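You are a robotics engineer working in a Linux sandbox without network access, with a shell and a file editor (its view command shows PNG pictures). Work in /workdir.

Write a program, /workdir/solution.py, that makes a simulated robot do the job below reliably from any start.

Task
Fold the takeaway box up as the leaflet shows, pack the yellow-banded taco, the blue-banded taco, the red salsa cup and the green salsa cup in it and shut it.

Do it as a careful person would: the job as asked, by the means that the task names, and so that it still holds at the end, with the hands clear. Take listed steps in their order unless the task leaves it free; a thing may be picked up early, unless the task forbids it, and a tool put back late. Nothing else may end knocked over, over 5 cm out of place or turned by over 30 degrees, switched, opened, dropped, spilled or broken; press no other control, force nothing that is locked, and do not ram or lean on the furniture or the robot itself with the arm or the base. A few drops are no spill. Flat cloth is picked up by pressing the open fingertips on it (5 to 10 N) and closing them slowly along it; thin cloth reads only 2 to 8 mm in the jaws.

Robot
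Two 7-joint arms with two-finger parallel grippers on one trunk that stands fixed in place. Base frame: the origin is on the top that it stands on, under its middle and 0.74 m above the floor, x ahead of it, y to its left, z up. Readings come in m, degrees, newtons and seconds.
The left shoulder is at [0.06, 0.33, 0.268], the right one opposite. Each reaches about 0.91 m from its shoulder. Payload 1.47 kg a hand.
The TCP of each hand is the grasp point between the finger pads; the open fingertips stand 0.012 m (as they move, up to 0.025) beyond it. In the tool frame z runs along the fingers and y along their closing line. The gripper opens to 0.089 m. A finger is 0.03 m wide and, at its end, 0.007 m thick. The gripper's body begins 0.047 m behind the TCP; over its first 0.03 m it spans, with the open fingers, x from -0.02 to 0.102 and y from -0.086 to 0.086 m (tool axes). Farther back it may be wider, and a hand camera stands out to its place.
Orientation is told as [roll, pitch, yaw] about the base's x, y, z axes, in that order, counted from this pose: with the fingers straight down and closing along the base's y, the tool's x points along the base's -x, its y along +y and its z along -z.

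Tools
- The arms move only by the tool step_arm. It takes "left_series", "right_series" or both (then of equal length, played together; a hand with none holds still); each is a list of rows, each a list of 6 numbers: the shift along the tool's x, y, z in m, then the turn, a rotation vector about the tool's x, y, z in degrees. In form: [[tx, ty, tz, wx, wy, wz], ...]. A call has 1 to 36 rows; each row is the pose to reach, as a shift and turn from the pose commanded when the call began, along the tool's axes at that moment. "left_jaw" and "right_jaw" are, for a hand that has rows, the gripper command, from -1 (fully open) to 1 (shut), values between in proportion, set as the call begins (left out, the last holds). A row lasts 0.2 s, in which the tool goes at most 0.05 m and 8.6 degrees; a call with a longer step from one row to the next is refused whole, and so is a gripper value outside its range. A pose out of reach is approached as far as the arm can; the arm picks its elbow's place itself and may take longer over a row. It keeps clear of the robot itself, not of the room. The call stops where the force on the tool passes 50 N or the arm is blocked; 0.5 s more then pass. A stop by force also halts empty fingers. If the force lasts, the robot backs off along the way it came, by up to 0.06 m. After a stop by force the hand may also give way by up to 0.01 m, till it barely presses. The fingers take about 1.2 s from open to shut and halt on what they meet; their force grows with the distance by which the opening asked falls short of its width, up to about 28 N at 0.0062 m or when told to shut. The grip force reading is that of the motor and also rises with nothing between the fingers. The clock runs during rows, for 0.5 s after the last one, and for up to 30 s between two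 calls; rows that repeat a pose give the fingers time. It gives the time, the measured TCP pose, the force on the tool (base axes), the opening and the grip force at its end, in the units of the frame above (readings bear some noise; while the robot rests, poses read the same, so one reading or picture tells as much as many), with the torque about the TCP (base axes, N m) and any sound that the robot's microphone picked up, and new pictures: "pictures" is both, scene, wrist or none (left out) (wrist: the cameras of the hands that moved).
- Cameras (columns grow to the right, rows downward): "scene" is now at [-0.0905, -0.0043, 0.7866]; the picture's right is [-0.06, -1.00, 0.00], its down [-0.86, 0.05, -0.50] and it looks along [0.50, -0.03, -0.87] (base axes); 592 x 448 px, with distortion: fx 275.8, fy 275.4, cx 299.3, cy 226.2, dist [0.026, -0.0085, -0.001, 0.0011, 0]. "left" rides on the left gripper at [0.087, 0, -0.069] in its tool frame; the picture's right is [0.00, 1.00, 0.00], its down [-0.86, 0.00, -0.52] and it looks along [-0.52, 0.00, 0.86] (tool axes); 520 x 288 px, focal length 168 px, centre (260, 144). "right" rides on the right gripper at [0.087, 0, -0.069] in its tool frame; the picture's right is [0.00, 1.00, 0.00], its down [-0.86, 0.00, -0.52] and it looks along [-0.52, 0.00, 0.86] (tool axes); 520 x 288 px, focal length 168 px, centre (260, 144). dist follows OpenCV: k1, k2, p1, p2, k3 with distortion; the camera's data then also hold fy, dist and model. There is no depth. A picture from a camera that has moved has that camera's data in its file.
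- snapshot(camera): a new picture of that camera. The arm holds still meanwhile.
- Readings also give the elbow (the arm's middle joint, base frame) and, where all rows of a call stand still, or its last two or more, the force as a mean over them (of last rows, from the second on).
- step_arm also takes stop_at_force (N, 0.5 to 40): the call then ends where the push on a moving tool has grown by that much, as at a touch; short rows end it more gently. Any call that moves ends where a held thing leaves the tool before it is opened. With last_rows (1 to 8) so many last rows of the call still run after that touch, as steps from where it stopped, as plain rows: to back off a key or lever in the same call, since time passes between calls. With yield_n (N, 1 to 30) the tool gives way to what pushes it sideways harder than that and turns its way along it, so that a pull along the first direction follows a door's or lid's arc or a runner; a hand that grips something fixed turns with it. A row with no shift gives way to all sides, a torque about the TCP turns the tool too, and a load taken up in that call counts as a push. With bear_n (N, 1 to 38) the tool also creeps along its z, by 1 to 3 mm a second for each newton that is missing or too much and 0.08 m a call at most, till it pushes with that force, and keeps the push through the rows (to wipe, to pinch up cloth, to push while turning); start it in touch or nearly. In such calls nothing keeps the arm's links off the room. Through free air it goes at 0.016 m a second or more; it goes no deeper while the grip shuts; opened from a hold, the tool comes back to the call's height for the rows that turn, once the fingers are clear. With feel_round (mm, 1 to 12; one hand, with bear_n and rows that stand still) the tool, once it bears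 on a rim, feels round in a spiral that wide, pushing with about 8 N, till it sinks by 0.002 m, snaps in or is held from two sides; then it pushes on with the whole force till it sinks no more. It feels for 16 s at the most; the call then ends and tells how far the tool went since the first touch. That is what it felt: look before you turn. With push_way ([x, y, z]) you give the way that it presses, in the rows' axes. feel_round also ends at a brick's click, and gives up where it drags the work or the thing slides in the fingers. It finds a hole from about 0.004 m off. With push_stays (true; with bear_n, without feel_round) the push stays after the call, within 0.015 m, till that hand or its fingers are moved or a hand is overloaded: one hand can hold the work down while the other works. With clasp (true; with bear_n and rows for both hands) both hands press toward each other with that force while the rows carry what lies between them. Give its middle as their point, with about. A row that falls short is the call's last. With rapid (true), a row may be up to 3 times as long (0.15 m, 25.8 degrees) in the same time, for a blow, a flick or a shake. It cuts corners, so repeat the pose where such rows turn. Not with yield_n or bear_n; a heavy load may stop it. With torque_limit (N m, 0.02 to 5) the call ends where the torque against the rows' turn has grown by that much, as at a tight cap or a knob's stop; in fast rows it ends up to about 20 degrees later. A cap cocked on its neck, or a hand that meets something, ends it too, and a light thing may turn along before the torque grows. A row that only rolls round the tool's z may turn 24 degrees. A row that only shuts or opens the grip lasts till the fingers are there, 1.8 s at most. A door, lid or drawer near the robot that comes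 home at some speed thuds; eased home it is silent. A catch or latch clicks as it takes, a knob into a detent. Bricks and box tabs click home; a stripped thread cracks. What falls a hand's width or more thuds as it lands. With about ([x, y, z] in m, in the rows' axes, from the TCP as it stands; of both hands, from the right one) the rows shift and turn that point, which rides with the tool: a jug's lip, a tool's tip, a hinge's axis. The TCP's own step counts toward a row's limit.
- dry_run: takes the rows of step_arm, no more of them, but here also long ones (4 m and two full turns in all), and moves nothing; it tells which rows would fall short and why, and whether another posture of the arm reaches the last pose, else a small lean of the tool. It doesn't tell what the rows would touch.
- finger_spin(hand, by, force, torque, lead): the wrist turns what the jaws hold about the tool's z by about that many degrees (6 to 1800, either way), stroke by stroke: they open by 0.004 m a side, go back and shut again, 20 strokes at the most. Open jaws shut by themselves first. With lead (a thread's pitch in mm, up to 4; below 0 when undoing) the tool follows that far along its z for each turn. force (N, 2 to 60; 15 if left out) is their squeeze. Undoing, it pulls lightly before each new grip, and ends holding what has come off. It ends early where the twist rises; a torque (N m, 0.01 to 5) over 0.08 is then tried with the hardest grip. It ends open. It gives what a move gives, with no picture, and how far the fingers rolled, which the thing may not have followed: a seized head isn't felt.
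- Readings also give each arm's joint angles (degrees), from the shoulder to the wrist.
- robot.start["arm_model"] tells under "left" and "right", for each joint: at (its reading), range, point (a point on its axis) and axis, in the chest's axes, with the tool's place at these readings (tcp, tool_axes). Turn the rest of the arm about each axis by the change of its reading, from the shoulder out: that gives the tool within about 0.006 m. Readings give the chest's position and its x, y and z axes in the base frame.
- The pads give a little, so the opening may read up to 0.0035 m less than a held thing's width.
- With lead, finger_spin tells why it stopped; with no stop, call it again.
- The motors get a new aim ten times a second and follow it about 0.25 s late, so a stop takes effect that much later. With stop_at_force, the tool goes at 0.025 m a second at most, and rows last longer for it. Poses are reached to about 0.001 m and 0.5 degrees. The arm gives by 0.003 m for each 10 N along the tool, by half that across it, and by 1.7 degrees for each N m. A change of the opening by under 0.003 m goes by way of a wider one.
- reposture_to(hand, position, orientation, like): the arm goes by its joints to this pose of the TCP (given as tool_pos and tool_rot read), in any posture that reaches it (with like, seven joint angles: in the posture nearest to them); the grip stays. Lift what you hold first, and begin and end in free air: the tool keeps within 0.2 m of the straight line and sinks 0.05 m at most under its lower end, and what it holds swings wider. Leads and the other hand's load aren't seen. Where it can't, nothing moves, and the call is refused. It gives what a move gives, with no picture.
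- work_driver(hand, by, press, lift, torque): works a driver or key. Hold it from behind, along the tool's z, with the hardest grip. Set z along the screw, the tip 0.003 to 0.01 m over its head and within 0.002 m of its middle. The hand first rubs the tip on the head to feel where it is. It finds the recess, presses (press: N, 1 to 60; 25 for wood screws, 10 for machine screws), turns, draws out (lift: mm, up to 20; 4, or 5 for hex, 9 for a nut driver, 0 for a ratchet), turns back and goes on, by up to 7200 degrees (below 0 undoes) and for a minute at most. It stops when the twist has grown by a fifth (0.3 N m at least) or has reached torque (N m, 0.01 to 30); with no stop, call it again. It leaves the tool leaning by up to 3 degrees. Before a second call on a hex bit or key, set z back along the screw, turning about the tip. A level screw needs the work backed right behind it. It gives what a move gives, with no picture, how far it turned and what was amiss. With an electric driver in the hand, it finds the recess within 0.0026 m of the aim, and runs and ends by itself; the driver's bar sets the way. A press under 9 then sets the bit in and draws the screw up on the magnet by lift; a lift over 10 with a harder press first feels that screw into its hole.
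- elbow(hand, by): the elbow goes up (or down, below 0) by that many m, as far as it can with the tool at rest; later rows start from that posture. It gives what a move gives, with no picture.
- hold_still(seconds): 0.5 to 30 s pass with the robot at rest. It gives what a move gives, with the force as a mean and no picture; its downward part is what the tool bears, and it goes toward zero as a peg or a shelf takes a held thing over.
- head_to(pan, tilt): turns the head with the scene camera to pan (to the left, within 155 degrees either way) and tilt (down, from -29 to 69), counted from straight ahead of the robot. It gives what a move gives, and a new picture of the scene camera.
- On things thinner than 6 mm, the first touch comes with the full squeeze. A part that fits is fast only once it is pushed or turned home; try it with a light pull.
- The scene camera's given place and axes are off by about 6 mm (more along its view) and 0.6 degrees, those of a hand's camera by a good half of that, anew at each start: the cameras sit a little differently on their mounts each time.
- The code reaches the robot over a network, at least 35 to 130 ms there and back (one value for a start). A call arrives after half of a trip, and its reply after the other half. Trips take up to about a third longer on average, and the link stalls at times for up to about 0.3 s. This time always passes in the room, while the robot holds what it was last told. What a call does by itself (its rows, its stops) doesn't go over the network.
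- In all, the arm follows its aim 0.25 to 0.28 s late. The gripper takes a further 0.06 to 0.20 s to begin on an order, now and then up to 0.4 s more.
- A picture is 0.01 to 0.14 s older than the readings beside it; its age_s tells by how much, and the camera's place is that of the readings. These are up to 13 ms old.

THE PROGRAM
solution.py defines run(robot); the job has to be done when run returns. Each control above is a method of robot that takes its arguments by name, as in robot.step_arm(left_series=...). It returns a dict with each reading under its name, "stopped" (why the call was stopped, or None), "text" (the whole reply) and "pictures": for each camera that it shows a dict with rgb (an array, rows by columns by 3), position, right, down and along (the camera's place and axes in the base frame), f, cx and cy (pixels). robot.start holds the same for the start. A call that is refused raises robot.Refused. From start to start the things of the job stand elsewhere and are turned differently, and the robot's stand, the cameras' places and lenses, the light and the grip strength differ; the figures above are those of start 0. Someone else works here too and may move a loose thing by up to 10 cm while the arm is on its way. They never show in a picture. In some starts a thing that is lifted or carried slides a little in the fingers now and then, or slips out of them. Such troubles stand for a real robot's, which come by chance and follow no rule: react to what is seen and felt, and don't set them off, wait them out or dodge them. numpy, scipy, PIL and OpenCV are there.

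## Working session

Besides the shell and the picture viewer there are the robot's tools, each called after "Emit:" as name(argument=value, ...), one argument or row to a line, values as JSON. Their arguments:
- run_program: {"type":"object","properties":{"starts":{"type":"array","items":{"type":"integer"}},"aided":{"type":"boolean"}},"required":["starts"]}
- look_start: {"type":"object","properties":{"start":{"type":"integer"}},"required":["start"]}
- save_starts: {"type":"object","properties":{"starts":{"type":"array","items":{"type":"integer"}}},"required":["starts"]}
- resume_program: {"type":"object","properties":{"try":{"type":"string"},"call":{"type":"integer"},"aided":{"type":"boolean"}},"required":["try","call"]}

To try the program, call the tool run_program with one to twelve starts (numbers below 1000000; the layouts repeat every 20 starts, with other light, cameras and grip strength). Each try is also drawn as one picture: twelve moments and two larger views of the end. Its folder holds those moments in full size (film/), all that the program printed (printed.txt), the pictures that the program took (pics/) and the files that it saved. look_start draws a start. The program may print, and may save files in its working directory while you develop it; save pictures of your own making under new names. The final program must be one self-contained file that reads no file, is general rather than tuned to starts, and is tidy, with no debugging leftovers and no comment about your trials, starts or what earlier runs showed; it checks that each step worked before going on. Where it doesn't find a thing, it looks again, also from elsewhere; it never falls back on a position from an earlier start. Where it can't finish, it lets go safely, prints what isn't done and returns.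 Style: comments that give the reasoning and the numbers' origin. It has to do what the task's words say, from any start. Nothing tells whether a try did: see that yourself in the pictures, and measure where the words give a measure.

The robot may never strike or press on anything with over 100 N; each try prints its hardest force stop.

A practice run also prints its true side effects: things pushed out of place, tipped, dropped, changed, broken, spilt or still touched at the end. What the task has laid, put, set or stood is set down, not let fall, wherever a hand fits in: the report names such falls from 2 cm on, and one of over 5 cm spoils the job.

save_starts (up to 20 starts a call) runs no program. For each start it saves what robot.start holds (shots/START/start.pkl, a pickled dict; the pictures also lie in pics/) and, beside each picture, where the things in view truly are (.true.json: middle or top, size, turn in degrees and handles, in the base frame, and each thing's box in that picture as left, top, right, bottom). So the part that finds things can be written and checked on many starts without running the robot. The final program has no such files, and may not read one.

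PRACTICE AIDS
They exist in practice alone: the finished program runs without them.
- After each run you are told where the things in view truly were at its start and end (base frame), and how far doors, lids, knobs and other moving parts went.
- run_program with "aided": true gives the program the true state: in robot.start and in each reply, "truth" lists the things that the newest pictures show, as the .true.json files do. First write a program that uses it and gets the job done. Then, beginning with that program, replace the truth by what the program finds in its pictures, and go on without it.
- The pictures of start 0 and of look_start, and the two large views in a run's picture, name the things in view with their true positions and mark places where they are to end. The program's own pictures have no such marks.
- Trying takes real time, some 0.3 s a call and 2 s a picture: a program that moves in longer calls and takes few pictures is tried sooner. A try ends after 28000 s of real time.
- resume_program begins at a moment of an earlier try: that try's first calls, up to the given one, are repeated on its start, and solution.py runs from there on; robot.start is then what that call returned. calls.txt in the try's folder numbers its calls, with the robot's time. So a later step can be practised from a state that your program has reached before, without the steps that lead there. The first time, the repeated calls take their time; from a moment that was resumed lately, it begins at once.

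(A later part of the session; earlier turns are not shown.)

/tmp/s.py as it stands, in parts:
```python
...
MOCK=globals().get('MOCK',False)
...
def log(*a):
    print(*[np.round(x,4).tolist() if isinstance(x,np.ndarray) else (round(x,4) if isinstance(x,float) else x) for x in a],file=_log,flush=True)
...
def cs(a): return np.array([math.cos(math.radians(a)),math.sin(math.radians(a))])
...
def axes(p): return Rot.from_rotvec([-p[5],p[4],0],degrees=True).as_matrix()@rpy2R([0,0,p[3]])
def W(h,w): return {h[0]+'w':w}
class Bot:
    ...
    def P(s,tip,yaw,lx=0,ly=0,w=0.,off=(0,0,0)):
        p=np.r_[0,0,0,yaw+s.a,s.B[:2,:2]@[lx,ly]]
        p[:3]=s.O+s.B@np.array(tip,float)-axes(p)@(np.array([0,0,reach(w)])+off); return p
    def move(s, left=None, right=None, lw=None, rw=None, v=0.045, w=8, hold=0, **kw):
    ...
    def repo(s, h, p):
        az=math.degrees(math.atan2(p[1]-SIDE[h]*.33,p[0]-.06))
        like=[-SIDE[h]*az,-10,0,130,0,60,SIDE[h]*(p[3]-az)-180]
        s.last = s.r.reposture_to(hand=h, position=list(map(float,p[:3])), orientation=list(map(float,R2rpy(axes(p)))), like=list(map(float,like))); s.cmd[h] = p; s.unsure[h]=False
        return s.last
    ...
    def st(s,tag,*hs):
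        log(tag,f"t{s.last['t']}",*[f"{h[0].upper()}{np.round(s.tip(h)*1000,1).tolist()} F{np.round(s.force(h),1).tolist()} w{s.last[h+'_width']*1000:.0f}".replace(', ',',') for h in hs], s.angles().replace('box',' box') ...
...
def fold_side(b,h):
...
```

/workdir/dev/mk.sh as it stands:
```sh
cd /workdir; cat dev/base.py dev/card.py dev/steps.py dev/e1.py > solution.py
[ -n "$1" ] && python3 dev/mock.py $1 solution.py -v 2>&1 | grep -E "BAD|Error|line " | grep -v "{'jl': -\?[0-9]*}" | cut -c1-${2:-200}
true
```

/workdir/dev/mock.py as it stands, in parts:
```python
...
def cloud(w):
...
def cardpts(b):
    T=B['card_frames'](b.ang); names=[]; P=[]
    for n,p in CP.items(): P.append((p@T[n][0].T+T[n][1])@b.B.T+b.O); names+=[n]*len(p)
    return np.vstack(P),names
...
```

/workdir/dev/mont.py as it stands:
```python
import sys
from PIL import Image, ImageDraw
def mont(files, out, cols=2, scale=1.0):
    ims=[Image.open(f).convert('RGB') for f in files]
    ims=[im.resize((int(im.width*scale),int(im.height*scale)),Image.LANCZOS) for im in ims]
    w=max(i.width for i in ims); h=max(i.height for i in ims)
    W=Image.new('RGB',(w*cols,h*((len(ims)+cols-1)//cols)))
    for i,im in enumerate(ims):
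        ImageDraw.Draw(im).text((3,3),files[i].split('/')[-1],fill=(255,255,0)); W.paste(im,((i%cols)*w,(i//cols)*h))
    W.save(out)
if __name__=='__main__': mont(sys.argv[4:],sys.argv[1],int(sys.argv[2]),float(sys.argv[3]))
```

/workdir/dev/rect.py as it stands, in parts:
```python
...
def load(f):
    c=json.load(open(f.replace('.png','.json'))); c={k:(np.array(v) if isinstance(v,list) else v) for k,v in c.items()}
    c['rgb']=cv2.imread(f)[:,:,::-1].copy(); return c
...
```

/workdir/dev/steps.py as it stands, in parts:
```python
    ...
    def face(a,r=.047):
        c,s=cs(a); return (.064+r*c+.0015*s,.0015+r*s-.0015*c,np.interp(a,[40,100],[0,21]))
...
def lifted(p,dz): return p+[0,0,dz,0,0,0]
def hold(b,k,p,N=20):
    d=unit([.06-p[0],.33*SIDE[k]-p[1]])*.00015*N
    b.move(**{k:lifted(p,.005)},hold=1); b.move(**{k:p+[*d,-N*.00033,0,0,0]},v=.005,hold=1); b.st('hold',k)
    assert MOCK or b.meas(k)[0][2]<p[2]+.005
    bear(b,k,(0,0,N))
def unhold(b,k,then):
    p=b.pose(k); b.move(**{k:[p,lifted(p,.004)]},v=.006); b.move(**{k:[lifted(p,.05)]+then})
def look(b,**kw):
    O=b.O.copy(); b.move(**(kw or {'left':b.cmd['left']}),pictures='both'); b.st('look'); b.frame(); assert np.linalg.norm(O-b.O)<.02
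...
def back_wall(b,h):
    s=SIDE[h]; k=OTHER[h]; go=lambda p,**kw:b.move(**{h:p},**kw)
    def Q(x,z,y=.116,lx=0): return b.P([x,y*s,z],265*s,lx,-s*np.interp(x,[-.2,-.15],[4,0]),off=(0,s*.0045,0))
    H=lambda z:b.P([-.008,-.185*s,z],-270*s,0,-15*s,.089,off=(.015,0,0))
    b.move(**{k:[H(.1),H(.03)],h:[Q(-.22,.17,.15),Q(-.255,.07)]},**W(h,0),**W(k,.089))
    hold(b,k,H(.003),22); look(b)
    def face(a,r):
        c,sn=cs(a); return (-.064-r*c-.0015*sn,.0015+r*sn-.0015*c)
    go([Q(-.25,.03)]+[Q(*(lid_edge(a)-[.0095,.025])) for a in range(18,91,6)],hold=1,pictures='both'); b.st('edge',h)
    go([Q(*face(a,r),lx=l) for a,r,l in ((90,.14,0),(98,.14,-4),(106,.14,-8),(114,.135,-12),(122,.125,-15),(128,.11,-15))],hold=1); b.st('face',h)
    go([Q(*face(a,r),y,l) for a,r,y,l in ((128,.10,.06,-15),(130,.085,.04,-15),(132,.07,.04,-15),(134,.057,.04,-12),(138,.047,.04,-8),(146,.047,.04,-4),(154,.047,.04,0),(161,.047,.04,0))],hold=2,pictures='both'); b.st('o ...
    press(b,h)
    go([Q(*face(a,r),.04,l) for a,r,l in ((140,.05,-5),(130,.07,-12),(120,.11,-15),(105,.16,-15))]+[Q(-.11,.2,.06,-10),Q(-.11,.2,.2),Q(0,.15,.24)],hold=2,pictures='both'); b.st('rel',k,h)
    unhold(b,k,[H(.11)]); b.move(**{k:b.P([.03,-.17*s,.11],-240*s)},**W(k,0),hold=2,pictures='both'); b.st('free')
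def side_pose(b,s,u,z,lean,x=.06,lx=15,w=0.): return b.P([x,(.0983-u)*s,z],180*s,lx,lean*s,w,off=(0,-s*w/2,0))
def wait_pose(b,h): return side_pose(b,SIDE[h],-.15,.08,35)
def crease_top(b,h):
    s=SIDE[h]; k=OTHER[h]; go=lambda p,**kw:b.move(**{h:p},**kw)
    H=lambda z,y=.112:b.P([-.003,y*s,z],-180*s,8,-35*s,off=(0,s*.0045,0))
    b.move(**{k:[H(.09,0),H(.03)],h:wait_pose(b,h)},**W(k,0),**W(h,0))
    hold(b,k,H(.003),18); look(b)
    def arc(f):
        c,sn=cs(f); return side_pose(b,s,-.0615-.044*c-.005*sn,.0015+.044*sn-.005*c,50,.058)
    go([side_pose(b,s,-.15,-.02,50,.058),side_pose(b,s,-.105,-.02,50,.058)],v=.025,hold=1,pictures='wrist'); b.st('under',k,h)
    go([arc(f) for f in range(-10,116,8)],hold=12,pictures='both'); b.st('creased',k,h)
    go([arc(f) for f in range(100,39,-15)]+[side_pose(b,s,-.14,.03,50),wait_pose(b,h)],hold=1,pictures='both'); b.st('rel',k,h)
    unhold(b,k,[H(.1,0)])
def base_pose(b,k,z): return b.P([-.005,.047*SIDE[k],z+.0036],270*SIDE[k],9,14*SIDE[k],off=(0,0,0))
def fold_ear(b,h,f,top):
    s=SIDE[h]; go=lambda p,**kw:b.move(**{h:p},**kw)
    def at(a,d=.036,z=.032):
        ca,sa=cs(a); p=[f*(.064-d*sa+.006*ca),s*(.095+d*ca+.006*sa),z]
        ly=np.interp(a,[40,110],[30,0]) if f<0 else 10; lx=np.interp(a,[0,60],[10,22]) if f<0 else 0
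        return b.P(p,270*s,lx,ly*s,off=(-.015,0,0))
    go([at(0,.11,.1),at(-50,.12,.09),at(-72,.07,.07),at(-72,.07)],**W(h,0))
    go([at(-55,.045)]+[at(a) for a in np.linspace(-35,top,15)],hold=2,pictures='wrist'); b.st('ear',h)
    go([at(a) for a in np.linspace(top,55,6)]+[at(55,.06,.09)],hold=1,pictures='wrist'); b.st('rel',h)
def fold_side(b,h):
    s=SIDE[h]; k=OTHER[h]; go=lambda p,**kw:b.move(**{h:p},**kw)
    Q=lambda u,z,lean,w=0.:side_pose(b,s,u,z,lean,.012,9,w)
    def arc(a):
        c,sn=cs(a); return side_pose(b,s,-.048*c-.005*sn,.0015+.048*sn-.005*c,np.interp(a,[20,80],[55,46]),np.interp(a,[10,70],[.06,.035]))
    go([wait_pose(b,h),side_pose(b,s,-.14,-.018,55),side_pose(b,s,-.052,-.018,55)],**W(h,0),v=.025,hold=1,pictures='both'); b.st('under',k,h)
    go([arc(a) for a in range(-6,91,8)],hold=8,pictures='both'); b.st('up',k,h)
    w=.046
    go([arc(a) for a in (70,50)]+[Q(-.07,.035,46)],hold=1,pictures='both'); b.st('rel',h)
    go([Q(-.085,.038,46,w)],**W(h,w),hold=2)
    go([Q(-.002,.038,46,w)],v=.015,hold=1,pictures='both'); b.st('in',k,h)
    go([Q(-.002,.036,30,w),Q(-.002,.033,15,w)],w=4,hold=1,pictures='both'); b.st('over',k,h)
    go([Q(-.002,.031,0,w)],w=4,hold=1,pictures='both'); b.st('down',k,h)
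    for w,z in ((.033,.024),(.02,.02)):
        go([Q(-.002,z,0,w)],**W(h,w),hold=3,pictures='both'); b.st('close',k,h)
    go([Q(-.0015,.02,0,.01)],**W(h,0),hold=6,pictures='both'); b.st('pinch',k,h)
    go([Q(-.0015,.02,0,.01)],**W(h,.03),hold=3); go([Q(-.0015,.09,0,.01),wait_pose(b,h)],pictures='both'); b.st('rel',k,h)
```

```bash
cd /workdir; python3 - <<'E'
s=open('dev/steps.py').read()
old=s[s.index("    H=lambda z:b.P([-.008,-.185*s,z]"):s.index("    def face(a,r):\n        c,sn=cs(a); return (-.064")]
new='''    H=lambda r:b.P([-.02,-s*(.1563+r*cs(62)[0]),.0015+r*cs(62)[1]],-180*s,0,-28*s)
    b.move(**{k:[H(.13),H(.08)],h:[Q(-.22,.17,.15),Q(-.255,.07)]},**W(h,0),**W(k,.04))
    b.move(**{k:H(.028)},hold=1); b.move(**{k:H(.028)},**W(k,0),hold=5); b.move(**{k:lifted(H(.028),-.002)},hold=1); b.st('pinch',k); look(b)
'''
s=s.replace(old,new)
old=s[s.index("    unhold(b,k,[H(.11)]); b.move"):s.index("def side_pose")]
s=s.replace(old,"    b.move(**{k:b.cmd[k]},**W(k,.04),hold=3); b.move(**{k:lifted(b.cmd[k],0)+(H(.12)-H(.028))},pictures='both'); b.st('free')\n")
s=s.replace("(161,.047,.04,0))]","(158,.047,.04,0))]")
s=s.replace("return b.P([-.005,.047*SIDE[k],z+.0036],270*SIDE[k],9,14*SIDE[k],off=(0,0,0))","return b.P([-.011,.047*SIDE[k],z+.0036],270*SIDE[k],13,14*SIDE[k],off=(0,0,0))")
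s=s.replace("def crease_top(b,h):\n    s=SIDE[h]; k=OTHER[h]; go=lambda p,**kw:b.move(**{h:p},**kw)\n    H=lambda z,y=.112:b.P([-.003,y*s,z],-180*s,8,-35*s","def crease_top(b,h):\n    s=SIDE[h]; k=OTHER[h]; go=lambda p,**kw:b.move(**{h:p},**kw)\n    H=lambda z,y=.112:b.P([-.003,y*s,z],-180*s,0,-30*s")
open('dev/steps.py','w').write(s)
E
cat > dev/e1.py <<'E'
def run(robot):
    try: run2(robot)
    except AssertionError:
        import traceback; log(traceback.format_exc()[-300:])
def run2(robot):
    b=Bot(robot); b.O=np.array([.378,0,0]); b.a=0
    if MOCK: b.repo('left',b.P([.065,.045,.1],270)); b.repo('right',b.P([-.06,-.2,.16],-265))
    b.ang={'front':90,'back':21,'fear+':-36,'fear-':-36}
    for h in ('right','left'): crease_top(b,h); b.ang['top'+'-+'[h=='left']]=55
    b.move(right=b.P([-.06,-.2,.16],-200))
    back_wall(b,'right')
    b.ang['back']=90
    for h in ('left','right'):
        k=OTHER[h]
        b.move(**{k:[b.P([.03,.17*SIDE[k],.15],270*SIDE[k],13,14*SIDE[k]),base_pose(b,k,.1)+[.015,0,0,0,0,0],base_pose(b,k,.03)],h:b.P([0,.2*SIDE[h],.12],270*SIDE[h],0,15*SIDE[h])},**W(k,0),**W(h,0)); hold(b,k,base_pose(b,k,.003)); look(b)
        fold_ear(b,h,-1,155); fold_ear(b,h,1,158)
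        b.ang['fear'+'-+'[h=='left']]=b.ang['bear'+'-+'[h=='left']]=82
        if h=='left': unhold(b,k,[base_pose(b,k,.1)+[.015,0,0,0,0,0]])
    look(b)
E
sh dev/mk.sh 9 130
```

```text
39 t=92 fold_ear:271 BAD {'jl': 6, 'body:lwing+': 6} ('l', [0.249, 0.136, 0.045], [19, -14, 12, 169, 67, 37, 61])
40 t=96 fold_ear:272 BAD {'body:lwing+': 2, 'body:linner+': 1, 'body:llid': 2} ('l', [0.344, 0.08, 0.054], [26, 13, 9, 131, 13, 55
41 t=99 fold_ear:273 BAD {'body:llid': 2, 'body:lwing+': 3} ('l', [0.367, 0.158, 0.105], [10, 1, 4, 140, 32, 60, 82])
49 t=115 hold:200 BAD {'body:lfear+': 5} ('l', [0.37, 0.055, 0.023], [20, 16, 15, 137, 28, 33, 101])
50 t=116 look:206 BAD {'body:lfear+': 5} ('l', [0.37, 0.055, 0.023], [20, 16, 15, 137, 28, 33, 101])
51 t=119 fold_ear:271 BAD {'jl': 5, 'body:lfear+': 5, 'body:rwing-': 6} ('r', [0.249, -0.136, 0.045], [36, -14, -5, 170, 64, 34, 6
52 t=123 fold_ear:272 BAD {'body:lfear+': 5, 'body:rwing-': 2, 'body:rinner-': 1, 'body:rlid': 2} ('r', [0.344, -0.08, 0.054], [43
53 t=126 fold_ear:273 BAD {'body:lfear+': 5, 'body:rlid': 2, 'body:rwing-': 3} ('r', [0.367, -0.158, 0.105], [27, 1, -14, 140, 33,
54 t=128 fold_ear:271 BAD {'body:lfear+': 5} ('r', [0.51, -0.13, 0.053], [30, 19, -9, 126, 22, 34, 94])
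55 t=132 fold_ear:272 BAD {'body:lfear+': 5} ('r', [0.423, -0.083, 0.053], [38, 10, -5, 139, 21, 27, 104])
56 t=135 fold_ear:273 BAD {'body:lfear+': 5} ('r', [0.396, -0.153, 0.111], [33, -9, -9, 149, 13, 36, 104])
57 t=136 look:206 BAD {'body:lfear+': 5} ('l', [0.37, 0.055, 0.023], [20, 16, 15, 137, 28, 33, 101])
```

```bash
cd /workdir; cat > /tmp/scan.py <<'E'
import sys
M=sys.modules['__main__']
def run(robot):
    b=Bot(robot); b.O=np.array([.378,0,0]); s=1; f=-1
    cl=M.cloud(0)
    for a in (-72,-50,-30,-10,10,30,50,70,90,110,130,155):
        b.ang={'front':90,'back':91,'top+':55,'fear+':-36,'bear+':a}
        P,names=M.cardpts(b); names=np.array(names); T=M.cKDTree(P[names!='bear+']); nm=names[names!='bear+']; TE=M.cKDTree(P[names=='bear+']); out=[]
        for yaw in (210,240,270,300):
         for d,z in ((.036,.032),(.044,.028),(.036,.024)):
          for lx in (0,10,20,30):
            for ly in (0,10,20,30,40):
                ca,sa=cs(a); p=[f*(.064-d*sa+.006*ca),s*(.095+d*ca+.006*sa),z]
                p=b.P(p,yaw*s,lx,ly*s,off=(-.015,0,0)); C=p[:3]+cl@axes(p).T
                dd,i=T.query(C); j=dd.argmin(); e=TE.query(C[cl[:,2]<-.02])[0].min()
                out.append((round(min(dd[j],e+.004)*1000),yaw,d,z,lx,ly,str(nm[i[j]])))
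        out.sort(key=lambda o:-o[0]); print(a,out[:2]); print('      ',[o for o in out if o[1]==270 and o[2:4]==(.036,.032)][:4])
E
cat dev/base.py dev/card.py dev/steps.py /tmp/scan.py > /tmp/s.py; python3 dev/mock.py 9 /tmp/s.py | sed 's/, /,/g;s/0\.0/.0/g'
```

```text
-72 [(16,300,.044,.028,0,40,'inner+'),(13,270,.044,.028,0,40,'inner+')]
       [(12,270,.036,.032,0,40,'wing+'),(4,270,.036,.032,20,40,'wing+'),(2,270,.036,.032,0,10,'wing+'),(2,270,.036,.032,0,20,'wing+')]
-50 [(12,270,.044,.028,0,30,'inner+'),(11,300,.044,.028,0,30,'inner+')]
       [(10,270,.036,.032,0,30,'wing+'),(7,270,.036,.032,0,40,'inner+'),(6,270,.036,.032,30,30,'wing+'),(5,270,.036,.032,10,40,'inner+')]
-30 [(10,270,.044,.028,0,20,'wing+'),(10,270,.044,.028,0,30,'inner+')]
       [(8,270,.036,.032,0,30,'wing+'),(6,270,.036,.032,10,30,'wing+'),(5,270,.036,.032,30,20,'wing+'),(4,270,.036,.032,20,30,'inner+')]
-10 [(13,300,.036,.032,0,30,'wing+'),(13,300,.044,.028,0,30,'inner+')]
       [(11,270,.036,.032,0,30,'inner+'),(7,270,.036,.032,0,40,'inner+'),(4,270,.036,.032,20,20,'wing+'),(3,270,.036,.032,0,20,'wing+')]
10 [(12,210,.036,.032,30,0,'wing+'),(10,210,.036,.032,10,30,'inner+')]
       [(8,270,.036,.032,0,30,'inner+'),(6,270,.036,.032,20,20,'inner+'),(4,270,.036,.032,0,40,'inner+'),(4,270,.036,.032,10,30,'inner+')]
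30 [(16,210,.036,.032,30,0,'outer+'),(13,210,.036,.032,0,30,'inner+')]
       [(10,270,.036,.032,0,30,'inner+'),(10,270,.036,.032,10,20,'wing+'),(8,270,.036,.032,20,20,'inner+'),(7,270,.036,.032,0,40,'inner+')]
50 [(17,210,.044,.028,20,0,'outer+'),(17,240,.036,.032,30,10,'inner+')]
       [(8,270,.036,.032,20,20,'wing+'),(8,270,.036,.032,30,20,'inner+'),(7,270,.036,.032,10,30,'inner+'),(7,270,.036,.032,30,0,'wing+')]
70 [(20,210,.036,.032,20,0,'front'),(19,210,.036,.032,20,10,'outer+')]
       [(15,270,.036,.032,30,0,'wing+'),(15,270,.036,.032,30,10,'wing+'),(15,270,.036,.032,30,20,'wing+'),(11,270,.036,.032,10,30,'wing+')]
90 [(19,210,.036,.032,20,10,'front'),(18,270,.036,.032,30,20,'outer+')]
       [(18,270,.036,.032,30,20,'outer+'),(15,270,.036,.032,30,10,'front'),(13,270,.036,.032,30,0,'front'),(11,270,.036,.032,0,40,'outer+')]
110 [(19,210,.036,.032,20,10,'front'),(17,210,.036,.032,20,0,'front')]
       [(14,270,.036,.032,30,0,'front'),(14,270,.036,.032,30,30,'outer+'),(13,270,.036,.032,30,10,'front'),(13,270,.036,.032,30,20,'front')]
130 [(18,210,.036,.032,20,0,'wing+'),(17,210,.036,.032,20,10,'wing+')]
       [(15,270,.036,.032,30,0,'lid'),(13,270,.036,.032,30,10,'wing+'),(12,270,.036,.032,30,20,'wing+'),(9,270,.036,.032,30,40,'outer+')]
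155 [(11,210,.036,.032,30,0,'fear+'),(10,210,.036,.032,20,40,'wing+')]
       [(4,270,.036,.032,30,0,'lid'),(2,270,.036,.032,0,40,'wing+'),(2,270,.036,.032,10,40,'wing+'),(2,270,.036,.032,20,10,'wing+')]
```

```bash
cd /workdir; python3 - <<'E'
s=open('dev/steps.py').read()
old=s[s.index("def fold_ear"):s.index("def fold_side")]
new='''def fold_ear(b,h,f,top):
    s=SIDE[h]; go=lambda p,**kw:b.move(**{h:p},**kw)
    def at(a,d=.037,z=.031):
        ca,sa=cs(a); p=[f*(.064-d*sa+.006*ca),s*(.095+d*ca+.006*sa),z]
        if f>0: return b.P(p,270*s,0,8*s,off=(-.015,0,0))
        return b.P(p,np.interp(a,[70,130],[270,215])*s,np.interp(a,[25,70,130],[0,28,24]),np.interp(a,[-72,-50,35,80,120],[38,31,30,10,0])*s,off=(-.015,0,0))
    go([at(0,.10,.12),at(-50,.12,.09),at(-72,.07,.07),at(-72,.07)],**W(h,0))
    go([at(-55,.045)]+[at(a) for a in np.linspace(-35,top,15)],hold=2,pictures='both'); b.st('ear',h)
    go([at(a) for a in np.linspace(top,75,5)]+[at(65,.045,.035),at(65,.06,.09)],hold=1,pictures='both'); b.st('rel',h)
'''
s=s.replace(old,new)
open('dev/steps.py','w').write(s)
E
sh dev/mk.sh 9 130
```

```text
40 t=97 fold_ear:272 BAD {'body:linner+': 8, 'body:lwing+': 4, 'body:lfront': 6} ('l', [0.356, 0.073, 0.048], [31, 17, 4, 126, 15,
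41 t=101 fold_ear:273 BAD {'body:lfear+': 5} ('l', [0.375, 0.147, 0.107], [24, 5, -7, 133, 26, 64, 91])
49 t=117 hold:200 BAD {'body:lfear+': 5} ('l', [0.37, 0.055, 0.023], [35, 15, 0, 137, 34, 35, 96])
50 t=118 look:206 BAD {'body:lfear+': 5} ('l', [0.37, 0.055, 0.023], [35, 15, 0, 137, 34, 35, 96])
51 t=120 fold_ear:271 BAD {'jl': -7, 'body:lfear+': 5} ('r', [0.246, -0.138, 0.041], [60, -18, -28, 175, 90, 23, 36])
52 t=126 fold_ear:272 BAD {'body:lfear+': 5, 'body:rinner-': 8, 'body:rwing-': 4, 'body:rfront': 6} ('r', [0.356, -0.073, 0.048], 
53 t=129 fold_ear:273 BAD {'body:lfear+': 5, 'body:rfear-': 5} ('r', [0.375, -0.147, 0.107], [51, 6, -35, 133, 29, 66, 89])
54 t=132 fold_ear:271 BAD {'body:lfear+': 5} ('r', [0.51, -0.129, 0.053], [53, 22, -31, 125, 31, 37, 88])
55 t=136 fold_ear:272 BAD {'body:lfear+': 5} ('r', [0.423, -0.081, 0.053], [64, 12, -30, 138, 26, 30, 102])
56 t=138 fold_ear:273 BAD {'body:lfear+': 5} ('r', [0.39, -0.144, 0.112], [62, -11, -36, 149, 2, 36, 115])
57 t=139 look:206 BAD {'body:lfear+': 5} ('l', [0.37, 0.055, 0.023], [35, 15, 0, 137, 34, 35, 96])
```

Emit:
resume_program(
  try="043_start9",
  call=45,
  aided=true,
)

```text
start 9: the program ran to its end; ended at 250 s after 62 calls; force stops 0; side effects: order box is still touched; picture: runs/045_start9/film.png
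truly, at the start (base frame, m): takeaway box middle [0.252, 0.03, 0.002], turned 53.0 degrees; yellow-banded taco middle [0.269, -0.341, 0.014], turned 116.0 degrees; takeaway box inside top [0.248, 0.032, 0.003], turned 53.0 degrees; blue-banded taco middle [0.076, -0.187, 0.014], turned 151.0 degrees; red salsa cup middle [0.239, 0.415, 0.015], turned 137.0 degrees; green salsa cup middle [0.327, 0.348, 0.015], turned 154.0 degrees; takeaway box front wall middle [0.326, -0.026, 0.002], turned to 0.0 degrees (shut 90.0, open 0.0); takeaway box right front ear middle [0.399, 0.074, 0.002], turned to -0.0 degrees (shut 90.0, open 0.0); takeaway box right inner wall middle [0.367, 0.183, 0.002], turned to 0.0 degrees (shut 90.0, open 0.0); takeaway box left front ear middle [0.251, -0.124, 0.002], turned to -0.0 degrees (shut 90.0, open 0.0); takeaway box right wall top middle [0.348, 0.158, 0.002], turned to 0.0 degrees (shut 90.0, open 0.0); takeaway box right outer wall middle [0.328, 0.132, 0.002], turned to 0.0 degrees (shut 90.0, open 0.0); takeaway box right back ear middle [0.252, 0.184, 0.002], turned to 0.0 degrees (shut 90.0, open 0.0); takeaway box right lid wing middle [0.168, 0.228, 0.002], turned to 0.0 degrees (shut 90.0, open 0.0); takeaway box left outer wall middle [0.175, -0.072, 0.002], turned to 0.0 degrees (shut 90.0, open 0.0); takeaway box left wall top middle [0.156, -0.098, 0.002], turned to 0.0 degrees (shut 90.0, open 0.0)
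truly, at the end (base frame, m): takeaway box middle [0.385, -0.001, 0.002], turned 90.0 degrees; yellow-banded taco middle [0.269, -0.341, 0.014], turned 116.0 degrees; blue-banded taco middle [0.076, -0.187, 0.014], turned 151.0 degrees; red salsa cup middle [0.239, 0.415, 0.015], turned 137.0 degrees; green salsa cup middle [0.327, 0.348, 0.015], turned 154.0 degrees; takeaway box right back ear middle [0.344, 0.1, 0.033], turned to 77.6 degrees (shut 90.0, open 0.0); takeaway box right front ear middle [0.425, 0.1, 0.033], turned to 77.5 degrees (shut 90.0, open 0.0); takeaway box back wall middle [0.316, -0.001, 0.03], turned to 80.8 degrees (shut 90.0, open 0.0); takeaway box right outer wall middle [0.385, 0.126, 0.002], turned to 0.0 degrees (shut 90.0, open 0.0); takeaway box left inner wall middle [0.384, -0.18, 0.029], turned to 1.1 degrees (shut 90.0, open 0.0); takeaway box front wall middle [0.453, -0.002, 0.03], turned to 81.5 degrees (shut 90.0, open 0.0); takeaway box left front ear middle [0.425, -0.102, 0.033], turned to 77.9 degrees (shut 90.0, open 0.0); takeaway box left lid wing middle [0.302, -0.109, 0.122], turned to 1.3 degrees (shut 90.0, open 0.0); takeaway box left back ear middle [0.343, -0.103, 0.033], turned to 76.0 degrees (shut 90.0, open 0.0); takeaway box right wall top middle [0.385, 0.157, 0.004], turned to 49.4 degrees (shut 90.0, open 0.0); takeaway box left wall top middle [0.384, -0.16, 0.004], turned to 49.0 degrees (shut 90.0, open 0.0)
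truly, parts that move: takeaway box front wall turns from 90 (shut) to 0 (open) degrees: 0 at the start, 0 to 90.1 on the way, 81.5 at the end; takeaway box right front ear turns from 90 (shut) to 0 (open) degrees: -0 at the start, -36.3 to 148.9 on the way, 77.5 at the end; takeaway box right inner wall turns from 90 (shut) to 0 (open) degrees: 0 at the start, 0 to 10.5 on the way, 1.3 at the end; takeaway box left front ear turns from 90 (shut) to 0 (open) degrees: -0 at the start, -36.3 to 148.2 on the way, 77.9 at the end; takeaway box right wall top turns from 90 (shut) to 0 (open) degrees: 0 at the start, 0 to 93 on the way, 49.4 at the end; takeaway box right outer wall turns from 90 (shut) to 0 (open) degrees: 0 at the start, -0.1 to 0.3 on the way, 0 at the end; takeaway box right back ear turns from 90 (shut) to 0 (open) degrees: 0 at the start, -29.8 to 148.8 on the way, 77.6 at the end; takeaway box right lid wing turns from 90 (shut) to 0 (open) degrees: 0 at the start, 0 to 0 on the way, 0 at the end
```

```bash
cd /workdir; cat $(ls -d runs/* | tail -1)/log.txt | cut -c1-230
```

```text
hold t107.6 L[-4.3,-115.2,4.6] F[-1.4,1.4,7.4] w0 
bear3 t111.1 L[-4.1,-115.2,3.9] F[-2.1,1.8,17.3] w0 
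look t111.9 BW=20 FW=90 FE-=-36 FE+=-36 box=[(0.378,0.0,0.002,90.0,0)]
frame [0.378, 0.0, 0.0] -0.0
under t114.1 L[-4.1,-115.2,3.9] F[-2.2,1.5,17.4] w0 R[56.6,-204.1,-19.7] F[1.3,-0.6,-0.4] w0 BW=20 FW=90 FE-=-36 IW-=4 WT-=5 FE+=-36 box=[(0.378,0.0,0.002,90.0,0)]
creased t120.3 L[-4.0,-115.1,3.8] F[-2.5,2.3,18.8] w0 R[59.0,-150.9,43.1] F[0.6,-1.3,1.3] w0 BW=20 FW=90 FE-=-36 IW-=10 WT-=93 box=[(0.378,0.0,0.002,90.0,0)]
rel t122.7 L[-3.8,-115.2,3.8] F[-1.2,2.6,18.4] w0 R[59.6,-248.3,79.3] F[0.1,0.2,0.5] w0 BW=20 FW=90 FE-=-36 IW-=1 WT-=50 box=[(0.378,0.0,0.002,90.0,0)]
hold t130.5 R[-3.6,115.0,4.0] F[-0.7,0.0,11.5] w0 
bear1 t131.7 R[-3.6,115.0,3.7] F[-2.3,-2.4,17.4] w0 
look t132.4 BW=20 FW=90 FE+=-36 box=[(0.378,0.0,0.002,90.0,0)]
frame [0.378, 0.0, 0.0] -0.0
under t134.7 R[-3.5,115.1,3.7] F[-1.6,-2.3,17.5] w0 L[56.9,205.2,-18.1] F[0.8,1.3,-0.3] w0 BW=20 FW=90 FE+=-36 IW+=5 WT+=6 box=[(0.378,0.0,0.002,90.0,0)]
creased t140.9 R[-3.4,115.1,3.7] F[-2.0,-2.6,16.8] w0 L[57.2,150.4,46.4] F[0.4,1.4,0.5] w0 BW=20 FW=90 FE+=-36 IW+=10 WT+=93 box=[(0.378,0.0,0.002,90.0,0)]
rel t143.3 R[-3.3,115.1,3.7] F[-2.7,-2.1,17.2] w0 L[58.8,248.0,83.0] F[-0.4,-0.3,0.2] w0 BW=20 FW=90 FE+=-36 IW+=1 WT+=50 box=[(0.378,0.0,0.002,90.0,0)]
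pinch t155.4 L[-21.0,169.8,27.6] F[-0.3,-0.5,5.8] w3 
look t156.2 FE+=-36 IW+=4 WT+=58 box=[(0.381,-0.001,0.002,90.0,0)]
frame [0.381, -0.001, 0.0] -0.5817
edge t160.4 R[-78.1,-116.5,145.5] F[0.5,-1.1,-0.2] w0 LW-=3 L=9 FE+=-36 IW+=4 WT+=58 box=[(0.385,0.001,0.002,92.0,0)]
face t162.4 R[-1.3,-118.3,86.4] F[-0.5,-0.7,1.3] w0 
over t165.2 L[-24.3,171.6,27.3] F[1.4,1.0,4.6] w3 R[-26.8,-39.3,27.5] F[-9.9,-5.3,26.3] w0 BW=143 BE-=-11 LW-=1 L=1 BE+=-11 IW+=4 WT+=58 box=[(0.387,0.001,0.002,92.0,0)]
press t165.2 R[-26.8,-39.3,27.5] F[-9.9,-5.3,26.3] w0 BW=143 BE-=-11 LW-=1 L=1 BE+=-11 IW+=4 WT+=58 box=[(0.387,0.001,0.002,92.0,0)]
held t178.6 R[-24.9,-39.0,24.1] F[-1.5,-1.1,12.6] w0 BW=148 BE-=-30 LW-=1 L=1 BE+=-30 IW+=4 WT+=58 box=[(0.387,0.001,0.002,92.0,0)]
rel t182.6 L[-24.5,170.7,27.7] F[1.4,-0.0,4.9] w3 R[-1.5,-241.4,149.3] F[1.0,-0.3,-0.4] w0 BW=88 IW-=1 LW-=1 WT-=49 BE+=-14 FE+=-36 IW+=4 WT+=58 box=[(0.383,0.0,0.002,91.0,0)]
free t186.2 BE-=-14 IW-=1 LW-=1 WT-=49 BE+=-14 FE+=-36 IW+=1 WT+=50 box=[(0.382,-0.001,0.002,91.0,0)]
hold t192.6 R[-11.3,-47.5,6.3] F[-3.7,-1.2,17.1] w0 
bear1 t193.8 R[-11.3,-47.5,6.2] F[-1.9,-0.3,18.2] w0 
look t194.6 BW=88 FW=90 BE-=-14 FE-=-36 IW-=1 LW-=1 WT-=49 L=1 IW+=1 box=[(0.382,-0.001,0.002,91.0,0)]
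frame [0.382, -0.001, 0.0] 0.8725
   !! ['left hand out of reach, approached as far as the arm can: row 5 (row 5: joint 4 at its end (1 is at the shoulder); short by 0.015 m and 0.0 degrees)']
ear t204.0 L[-31.3,71.1,26.2] F[0.2,0.1,0.2] w0 BW=82 FW=90 BE-=-14 FE-=-36 WT-=49 BE+=149 WT+=49 box=[(0.384,-0.001,0.002,90.0,0)]
rel t207.4 L[-12.1,139.1,86.8] F[0.7,-0.3,0.2] w0 BW=82 FW=90 BE-=-14 WT-=49 BE+=78 IW+=1 WT+=49 box=[(0.384,-0.001,0.002,90.0,0)]
ear t214.3 L[44.3,76.7,29.4] F[-0.4,0.8,0.4] w0 BW=82 FW=82 BE-=-14 WT-=49 BE+=78 FE+=149 IW+=1 WT+=49 box=[(0.384,-0.001,0.002,90.0,0)]
rel t216.7 L[12.8,138.8,88.9] F[-0.2,0.8,-0.7] w0 BW=82 FW=82 BE-=-14 WT-=49 BE+=78 FE+=78 IW+=1 WT+=49 box=[(0.384,-0.001,0.002,90.0,0)]
hold t224.2 L[-11.4,46.8,6.4] F[-0.7,0.9,11.0] w0 
bear2 t226.6 L[-11.4,46.9,6.3] F[-0.4,0.6,19.2] w0 
look t227.4 BW=82 FW=82 IW-=1 LW-=1 L=1 BE+=78 FE+=78 IW+=1 WT+=49 box=[(0.385,-0.001,0.002,90.0,0)]
frame [0.385, -0.001, 0.0] -0.2923
   !! ['right hand out of reach, approached as far as the arm can: row 5 (row 5: joint 4 at its end (1 is at the shoulder); short by 0.004 m and 0.0 degrees)']
ear t236.7 R[-35.4,-74.0,25.2] F[0.4,0.3,0.7] w0 BW=81 FW=82 BE-=146 LW-=1 WT-=49 BE+=78 FE+=78 WT+=49 box=[(0.385,-0.001,0.002,90.0,0)]
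rel t240.1 R[-16.9,-142.1,85.6] F[0.6,0.4,0.0] w0 BW=81 FW=82 BE-=76 IW-=1 LW-=1 WT-=49 BE+=78 FE+=78 box=[(0.385,-0.001,0.002,90.0,0)]
ear t246.9 R[40.5,-78.6,29.1] F[-0.4,-1.0,0.2] w0 BW=81 FW=82 BE-=76 FE-=148 IW-=1 WT-=49 BE+=78 FE+=78 box=[(0.385,-0.001,0.002,90.0,0)]
rel t249.3 R[8.1,-140.3,89.1] F[0.8,1.0,-0.7] w0 BW=81 FW=82 BE-=76 FE-=78 IW-=1 LW-=1 WT-=49 BE+=78 FE+=78 WT+=49 box=[(0.385,-0.001,0.002,90.0,0)]
look t250.2 BW=81 FW=82 BE-=76 FE-=78 IW-=1 LW-=1 WT-=49 BE+=78 FE+=78 WT+=49 box=[(0.385,-0.001,0.002,90.0,0)]
frame [0.385, -0.001, 0.0] -0.2908
```

```bash
cd /workdir; tail -1 runs/045_start9/calls.txt; cat > dev/e1.py <<'E'
def run(robot):
    try: run2(robot)
    except AssertionError:
        import traceback; log(traceback.format_exc()[-300:])
def run2(robot):
    b=Bot(robot); b.O=np.array([.385,-.001,0]); b.a=-.2
    if MOCK: b.repo('left',base_pose(b,'left',.003)); b.repo('right',b.P([0,-.14,.09],-270))
    b.ang={'front':82,'back':81,'fear+':78,'fear-':78,'bear+':78,'bear-':78,'top+':49,'top-':49}
    fold_side(b,'right')
E
sh dev/mk.sh 9 130
```

```text
107 250.2 s step_arm
3 t=11 fold_side:279 BAD {'body:lfront': 1, 'body:rinner-': 3} ('r', [0.45, -0.171, -0.005], [11, 35, -13, 124, 68, 71, -55])
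4 t=16 fold_side:280 BAD {'body:lfront': 1, 'body:rinner-': 0} ('r', [0.425, -0.122, 0.066], [21, 17, -12, 133, 62, 62, -38])
5 t=18 fold_side:282 BAD {'body:lfront': 1, 'body:rinner-': 4} ('r', [0.4, -0.187, 0.052], [17, 12, -17, 143, 63, 59, -50])
6 t=19 fold_side:283 BAD {'body:lfront': 1} ('r', [0.401, -0.185, 0.07], [17, 9, -17, 143, 60, 59, -47])
7 t=21 fold_side:284 BAD {'body:lfront': 1, 'body:rinner-': 7} ('r', [0.401, -0.102, 0.07], [24, 10, -10, 142, 70, 53, -42])
8 t=23 fold_side:285 BAD {'body:lfront': 1} ('r', [0.401, -0.085, 0.061], [38, 9, -8, 138, 31, 38, 4])
9 t=25 fold_side:286 BAD {'body:lfront': 1} ('r', [0.4, -0.078, 0.054], [45, 13, -10, 131, 11, 44, 26])
10 t=26 fold_side:288 BAD {'body:lfront': 1} ('r', [0.401, -0.085, 0.048], [44, 14, -11, 132, 11, 43, 25])
11 t=28 fold_side:288 BAD {'body:lfront': 1, 'body:rfear-': 5} ('r', [0.401, -0.091, 0.045], [44, 14, -11, 133, 11, 42, 25])
12 t=30 fold_side:289 BAD {'body:lfront': 1} ('r', [0.401, -0.096, 0.045], [44, 13, -11, 133, 11, 42, 24])
13 t=31 fold_side:290 BAD {'body:lfront': 1} ('r', [0.401, -0.096, 0.045], [44, 13, -11, 133, 11, 42, 24])
14 t=33 fold_side:290 BAD {'body:lfront': 1} ('r', [0.45, -0.263, 0.099], [20, 14, -28, 128, 41, 70, -33])
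```

Emit:
resume_program(
  try="045_start9",
  call=107,
  aided=true,
)

```text
start 9: the program ran to its end; ended at 279 s after 12 calls; force stops 0; side effects: order box is still touched; picture: runs/046_start9/film.png
truly, at the start (base frame, m): takeaway box middle [0.252, 0.03, 0.002], turned 53.0 degrees; yellow-banded taco middle [0.269, -0.341, 0.014], turned 116.0 degrees; takeaway box inside top [0.248, 0.032, 0.003], turned 53.0 degrees; blue-banded taco middle [0.076, -0.187, 0.014], turned 151.0 degrees; red salsa cup middle [0.239, 0.415, 0.015], turned 137.0 degrees; green salsa cup middle [0.327, 0.348, 0.015], turned 154.0 degrees; takeaway box front wall middle [0.326, -0.026, 0.002], turned to 0.0 degrees (shut 90.0, open 0.0); takeaway box right front ear middle [0.399, 0.074, 0.002], turned to -0.0 degrees (shut 90.0, open 0.0); takeaway box right inner wall middle [0.367, 0.183, 0.002], turned to 0.0 degrees (shut 90.0, open 0.0); takeaway box left front ear middle [0.251, -0.124, 0.002], turned to -0.0 degrees (shut 90.0, open 0.0); takeaway box right wall top middle [0.348, 0.158, 0.002], turned to 0.0 degrees (shut 90.0, open 0.0); takeaway box right outer wall middle [0.328, 0.132, 0.002], turned to 0.0 degrees (shut 90.0, open 0.0); takeaway box right back ear middle [0.252, 0.184, 0.002], turned to 0.0 degrees (shut 90.0, open 0.0); takeaway box right lid wing middle [0.168, 0.228, 0.002], turned to 0.0 degrees (shut 90.0, open 0.0); takeaway box left outer wall middle [0.175, -0.072, 0.002], turned to 0.0 degrees (shut 90.0, open 0.0); takeaway box left wall top middle [0.156, -0.098, 0.002], turned to 0.0 degrees (shut 90.0, open 0.0)
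truly, at the end (base frame, m): takeaway box middle [0.386, -0.001, 0.002], turned 90.0 degrees; yellow-banded taco middle [0.269, -0.341, 0.014], turned 116.0 degrees; blue-banded taco middle [0.076, -0.187, 0.014], turned 151.0 degrees; red salsa cup middle [0.239, 0.415, 0.015], turned 137.0 degrees; green salsa cup middle [0.327, 0.348, 0.015], turned 154.0 degrees; takeaway box right back ear middle [0.347, 0.1, 0.032], turned to 78.1 degrees (shut 90.0, open 0.0); takeaway box right front ear middle [0.426, 0.1, 0.032], turned to 77.0 degrees (shut 90.0, open 0.0); takeaway box back wall middle [0.319, -0.001, 0.031], turned to 83.7 degrees (shut 90.0, open 0.0); takeaway box right outer wall middle [0.387, 0.126, 0.002], turned to 0.1 degrees (shut 90.0, open 0.0); takeaway box front wall middle [0.453, -0.002, 0.03], turned to 83.7 degrees (shut 90.0, open 0.0); takeaway box right wall top middle [0.387, 0.157, 0.004], turned to 49.7 degrees (shut 90.0, open 0.0); takeaway box lid middle [0.31, -0.001, 0.121], turned to 0.6 degrees (shut 90.0, open 0.0); takeaway box right inner wall middle [0.387, 0.177, 0.029], turned to 1.2 degrees (shut 90.0, open 0.0); takeaway box right lid wing middle [0.31, 0.108, 0.123], turned to 0.0 degrees (shut 90.0, open 0.0); takeaway box left inner wall middle [0.386, -0.093, 0.033], turned to 106.7 degrees (shut 90.0, open 0.0); takeaway box left back ear middle [0.347, -0.096, 0.032], turned to 89.6 degrees (shut 90.0, open 0.0)
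truly, parts that move: takeaway box front wall turns from 90 (shut) to 0 (open) degrees: 0 at the start, 0 to 90.1 on the way, 83.7 at the end; takeaway box right front ear turns from 90 (shut) to 0 (open) degrees: -0 at the start, -36.3 to 147.5 on the way, 77 at the end; takeaway box right inner wall turns from 90 (shut) to 0 (open) degrees: 0 at the start, 0 to 10.4 on the way, 1.2 at the end; takeaway box left front ear turns from 90 (shut) to 0 (open) degrees: -0 at the start, -36.3 to 146.8 on the way, 89.6 at the end; takeaway box right wall top turns from 90 (shut) to 0 (open) degrees: 0 at the start, 0 to 93.9 on the way, 49.7 at the end; takeaway box right outer wall turns from 90 (shut) to 0 (open) degrees: 0 at the start, -0.1 to 0.5 on the way, 0.1 at the end; takeaway box right back ear turns from 90 (shut) to 0 (open) degrees: 0 at the start, -27.8 to 149.8 on the way, 78.1 at the end; takeaway box right lid wing turns from 90 (shut) to 0 (open) degrees: 0 at the start, 0 to 0 on the way, 0 at the end
```

```bash
cd /workdir; cat $(ls -d runs/* | tail -1)/log.txt | cut -c1-230
```

```text
under t255.3 L[-15.4,46.7,6.4] F[0.2,-0.5,18.9] w0 R[61.4,-151.4,-18.4] F[-0.0,0.5,-0.5] w0 BW=81 FW=83 FE-=77 IW-=1 OW-=1 WT-=49 L=1 BE+=78 FE+=77 WT+=50 box=[(0.386,-0.001,0.002,90.0,0)]
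up t260.1 L[-15.5,46.8,6.4] F[-0.2,0.3,19.3] w0 R[36.4,-105.8,49.5] F[-0.8,-1.8,-0.4] w0 BW=79 FW=81 BE-=89 FE-=89 IW-=1 OW-=88 WT-=48 BE+=78 FE+=77 WT+=50 box=[(0.386,-0.001,0.002,90.0,0)]
rel t261.7 R[11.8,-169.4,34.8] F[0.4,0.1,-0.2] w0 BW=79 FW=81 BE-=77 FE-=78 IW-=1 OW-=45 WT-=48 BE+=78 FE+=77 WT+=50 box=[(0.386,-0.001,0.002,90.0,0)]
in t264.9 L[-15.5,46.8,6.4] F[-0.2,1.1,19.8] w0 R[15.5,-85.2,54.8] F[0.6,-0.4,1.0] w46 BW=79 FW=82 BE-=99 FE-=94 IW-=5 OW-=90 WT-=69 BE+=78 FE+=77 box=[(0.386,-0.001,0.002,90.0,0)]
over t267.3 L[-15.5,46.8,6.4] F[-0.1,-0.5,19.2] w0 R[15.0,-78.3,41.1] F[1.6,-0.6,5.5] w48 BW=81 FW=82 BE-=95 FE-=92 IW-=59 OW-=91 WT-=64 BE+=78 FE+=77 box=[(0.386,-0.001,0.002,90.0,0)]
down t268.9 L[-15.5,46.8,6.4] F[0.1,0.0,19.8] w0 R[14.1,-78.5,33.7] F[0.9,-2.9,6.2] w48 BW=81 FW=82 BE-=94 FE-=93 IW-=71 OW-=91 WT-=65 BE+=78 FE+=77 box=[(0.386,-0.001,0.002,90.0,0)]
   !! ['stopped in row 4 (right hand): the held thing left the tool; the commanded pose is now the measured one']
close t271.4 L[-15.3,46.5,7.2] F[-0.0,0.5,19.1] w0 R[13.6,-85.1,26.5] F[0.4,-2.3,8.8] w33 BW=83 FW=83 BE-=89 FE-=89 IW-=76 OW-=88 WT-=73 BE+=78 FE+=77 box=[(0.386,-0.001,0.002,90.0,0)]
close t272.8 L[-15.5,46.8,7.1] F[-0.0,0.1,2.2] w0 R[11.3,-90.1,20.1] F[1.3,-1.4,2.1] w20 BW=84 FW=84 BE-=90 FE-=90 IW-=88 OW-=89 WT-=77 BE+=78 FE+=77 box=[(0.386,-0.001,0.002,89.0,0)]
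pinch t274.8 L[-15.3,46.9,7.1] F[0.0,0.5,2.9] w0 R[12.3,-95.1,20.2] F[-0.7,-1.7,3.3] w9 BW=84 FW=84 BE-=90 FE-=90 IW-=110 OW-=90 WT-=70 BE+=78 FE+=77 box=[(0.386,-0.001,0.002,90.0,0)]
rel t279.0 L[-15.4,46.8,7.1] F[0.5,1.6,4.1] w0 R[58.1,-246.7,77.8] F[-0.7,0.8,-0.6] w30 BW=84 FW=84 BE-=90 IW-=107 L=1 BE+=78 FE+=77 IW+=1 WT+=50 box=[(0.386,-0.001,0.002,90.0,0)]
```

```bash
cd /workdir; ls runs/046_start9/pics/*.png | tail -9; cat runs/046_start9/printed.txt | tail -5; python3 dev/mont.py /tmp/m.png 2 1.25 $(ls runs/046_start9/pics/*_left.png | tail -4) $(ls runs/046_start9/pics/*_right.png | tail -2)
```

```text
runs/046_start9/pics/148_scene.png
runs/046_start9/pics/149_right.png
runs/046_start9/pics/149_scene.png
runs/046_start9/pics/150_right.png
runs/046_start9/pics/150_scene.png
runs/046_start9/pics/151_right.png
runs/046_start9/pics/151_scene.png
runs/046_start9/pics/153_right.png
runs/046_start9/pics/153_scene.png
```

View /tmp/m.png

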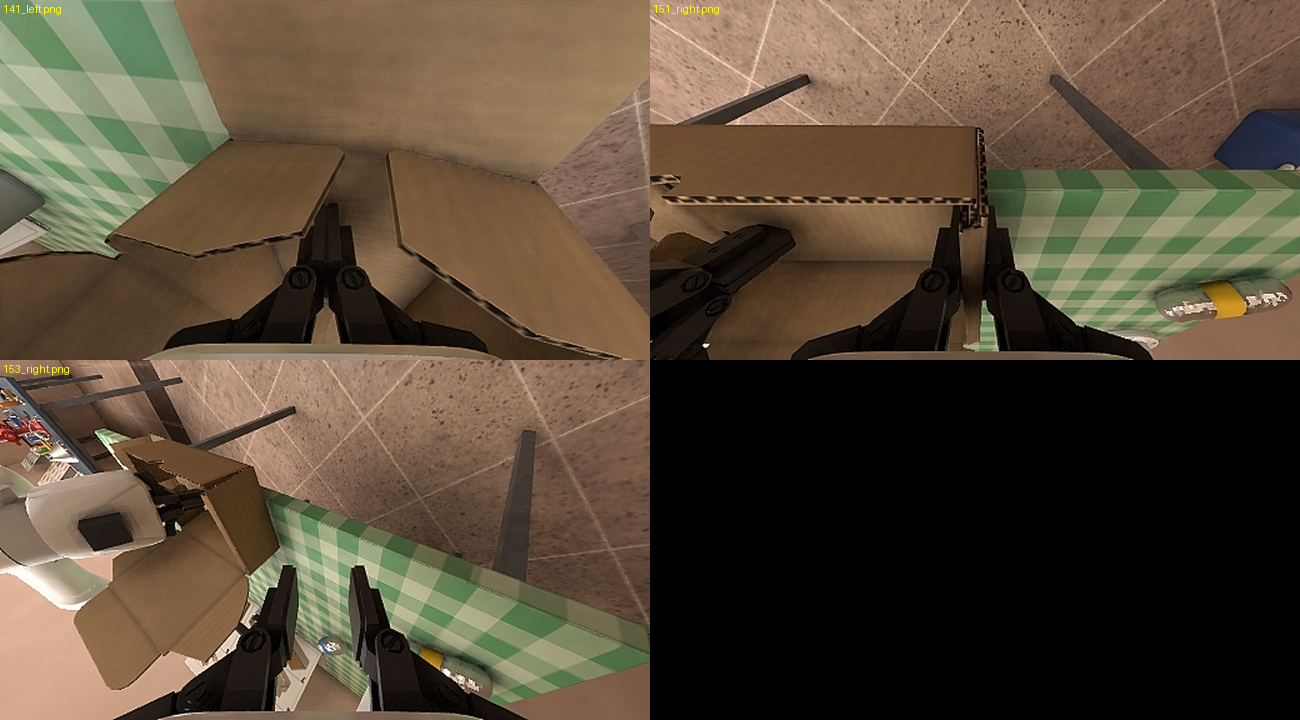

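```bash
cd /workdir; ls runs/046_start9/pics | tail -8; python3 - <<'E'
import cv2,numpy as np
a=cv2.imread('/workdir/runs/046_start9/pics/151_right.png')[90:200,220:310]; b=cv2.imread('/workdir/runs/046_start9/pics/153_right.png')[50:180,120:240]
c=cv2.imread('/workdir/runs/046_start9/pics/150_right.png')[90:200,220:310]
f=lambda i:cv2.resize(i,None,fx=550/i.shape[0],fy=550/i.shape[0],interpolation=cv2.INTER_CUBIC)
cv2.imwrite('/tmp/m.png',np.hstack([f(c),f(a),f(b)]))
E
python3 - <<'E'
import json,glob
th={}
for f in glob.glob('/workdir/shots/9/pics/*.true.json'):
    for t in json.load(open(f))['things']: th[t['name']]=t
for n,t in th.items():
    if 'shut_open' in t: print(n,t['shut_open'],t.get('handles'))
E
```

```text
151_right.json
151_right.png
151_scene.json
151_scene.png
153_right.json
153_right.png
153_scene.json
153_scene.png
takeaway box front wall [90.0, 0.0] None
takeaway box right front ear [90.0, 0.0] [[0.41, 0.095, 0.002]]
takeaway box right inner wall [90.0, 0.0] [[0.379, 0.2, 0.002]]
takeaway box left front ear [90.0, 0.0] [[0.234, -0.14, 0.002]]
takeaway box right wall top [90.0, 0.0] None
takeaway box right outer wall [90.0, 0.0] None
takeaway box right back ear [90.0, 0.0] [[0.27, 0.2, 0.002]]
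takeaway box right lid wing [90.0, 0.0] [[0.168, 0.252, 0.002]]
takeaway box left outer wall [90.0, 0.0] None
takeaway box left wall top [90.0, 0.0] None
```

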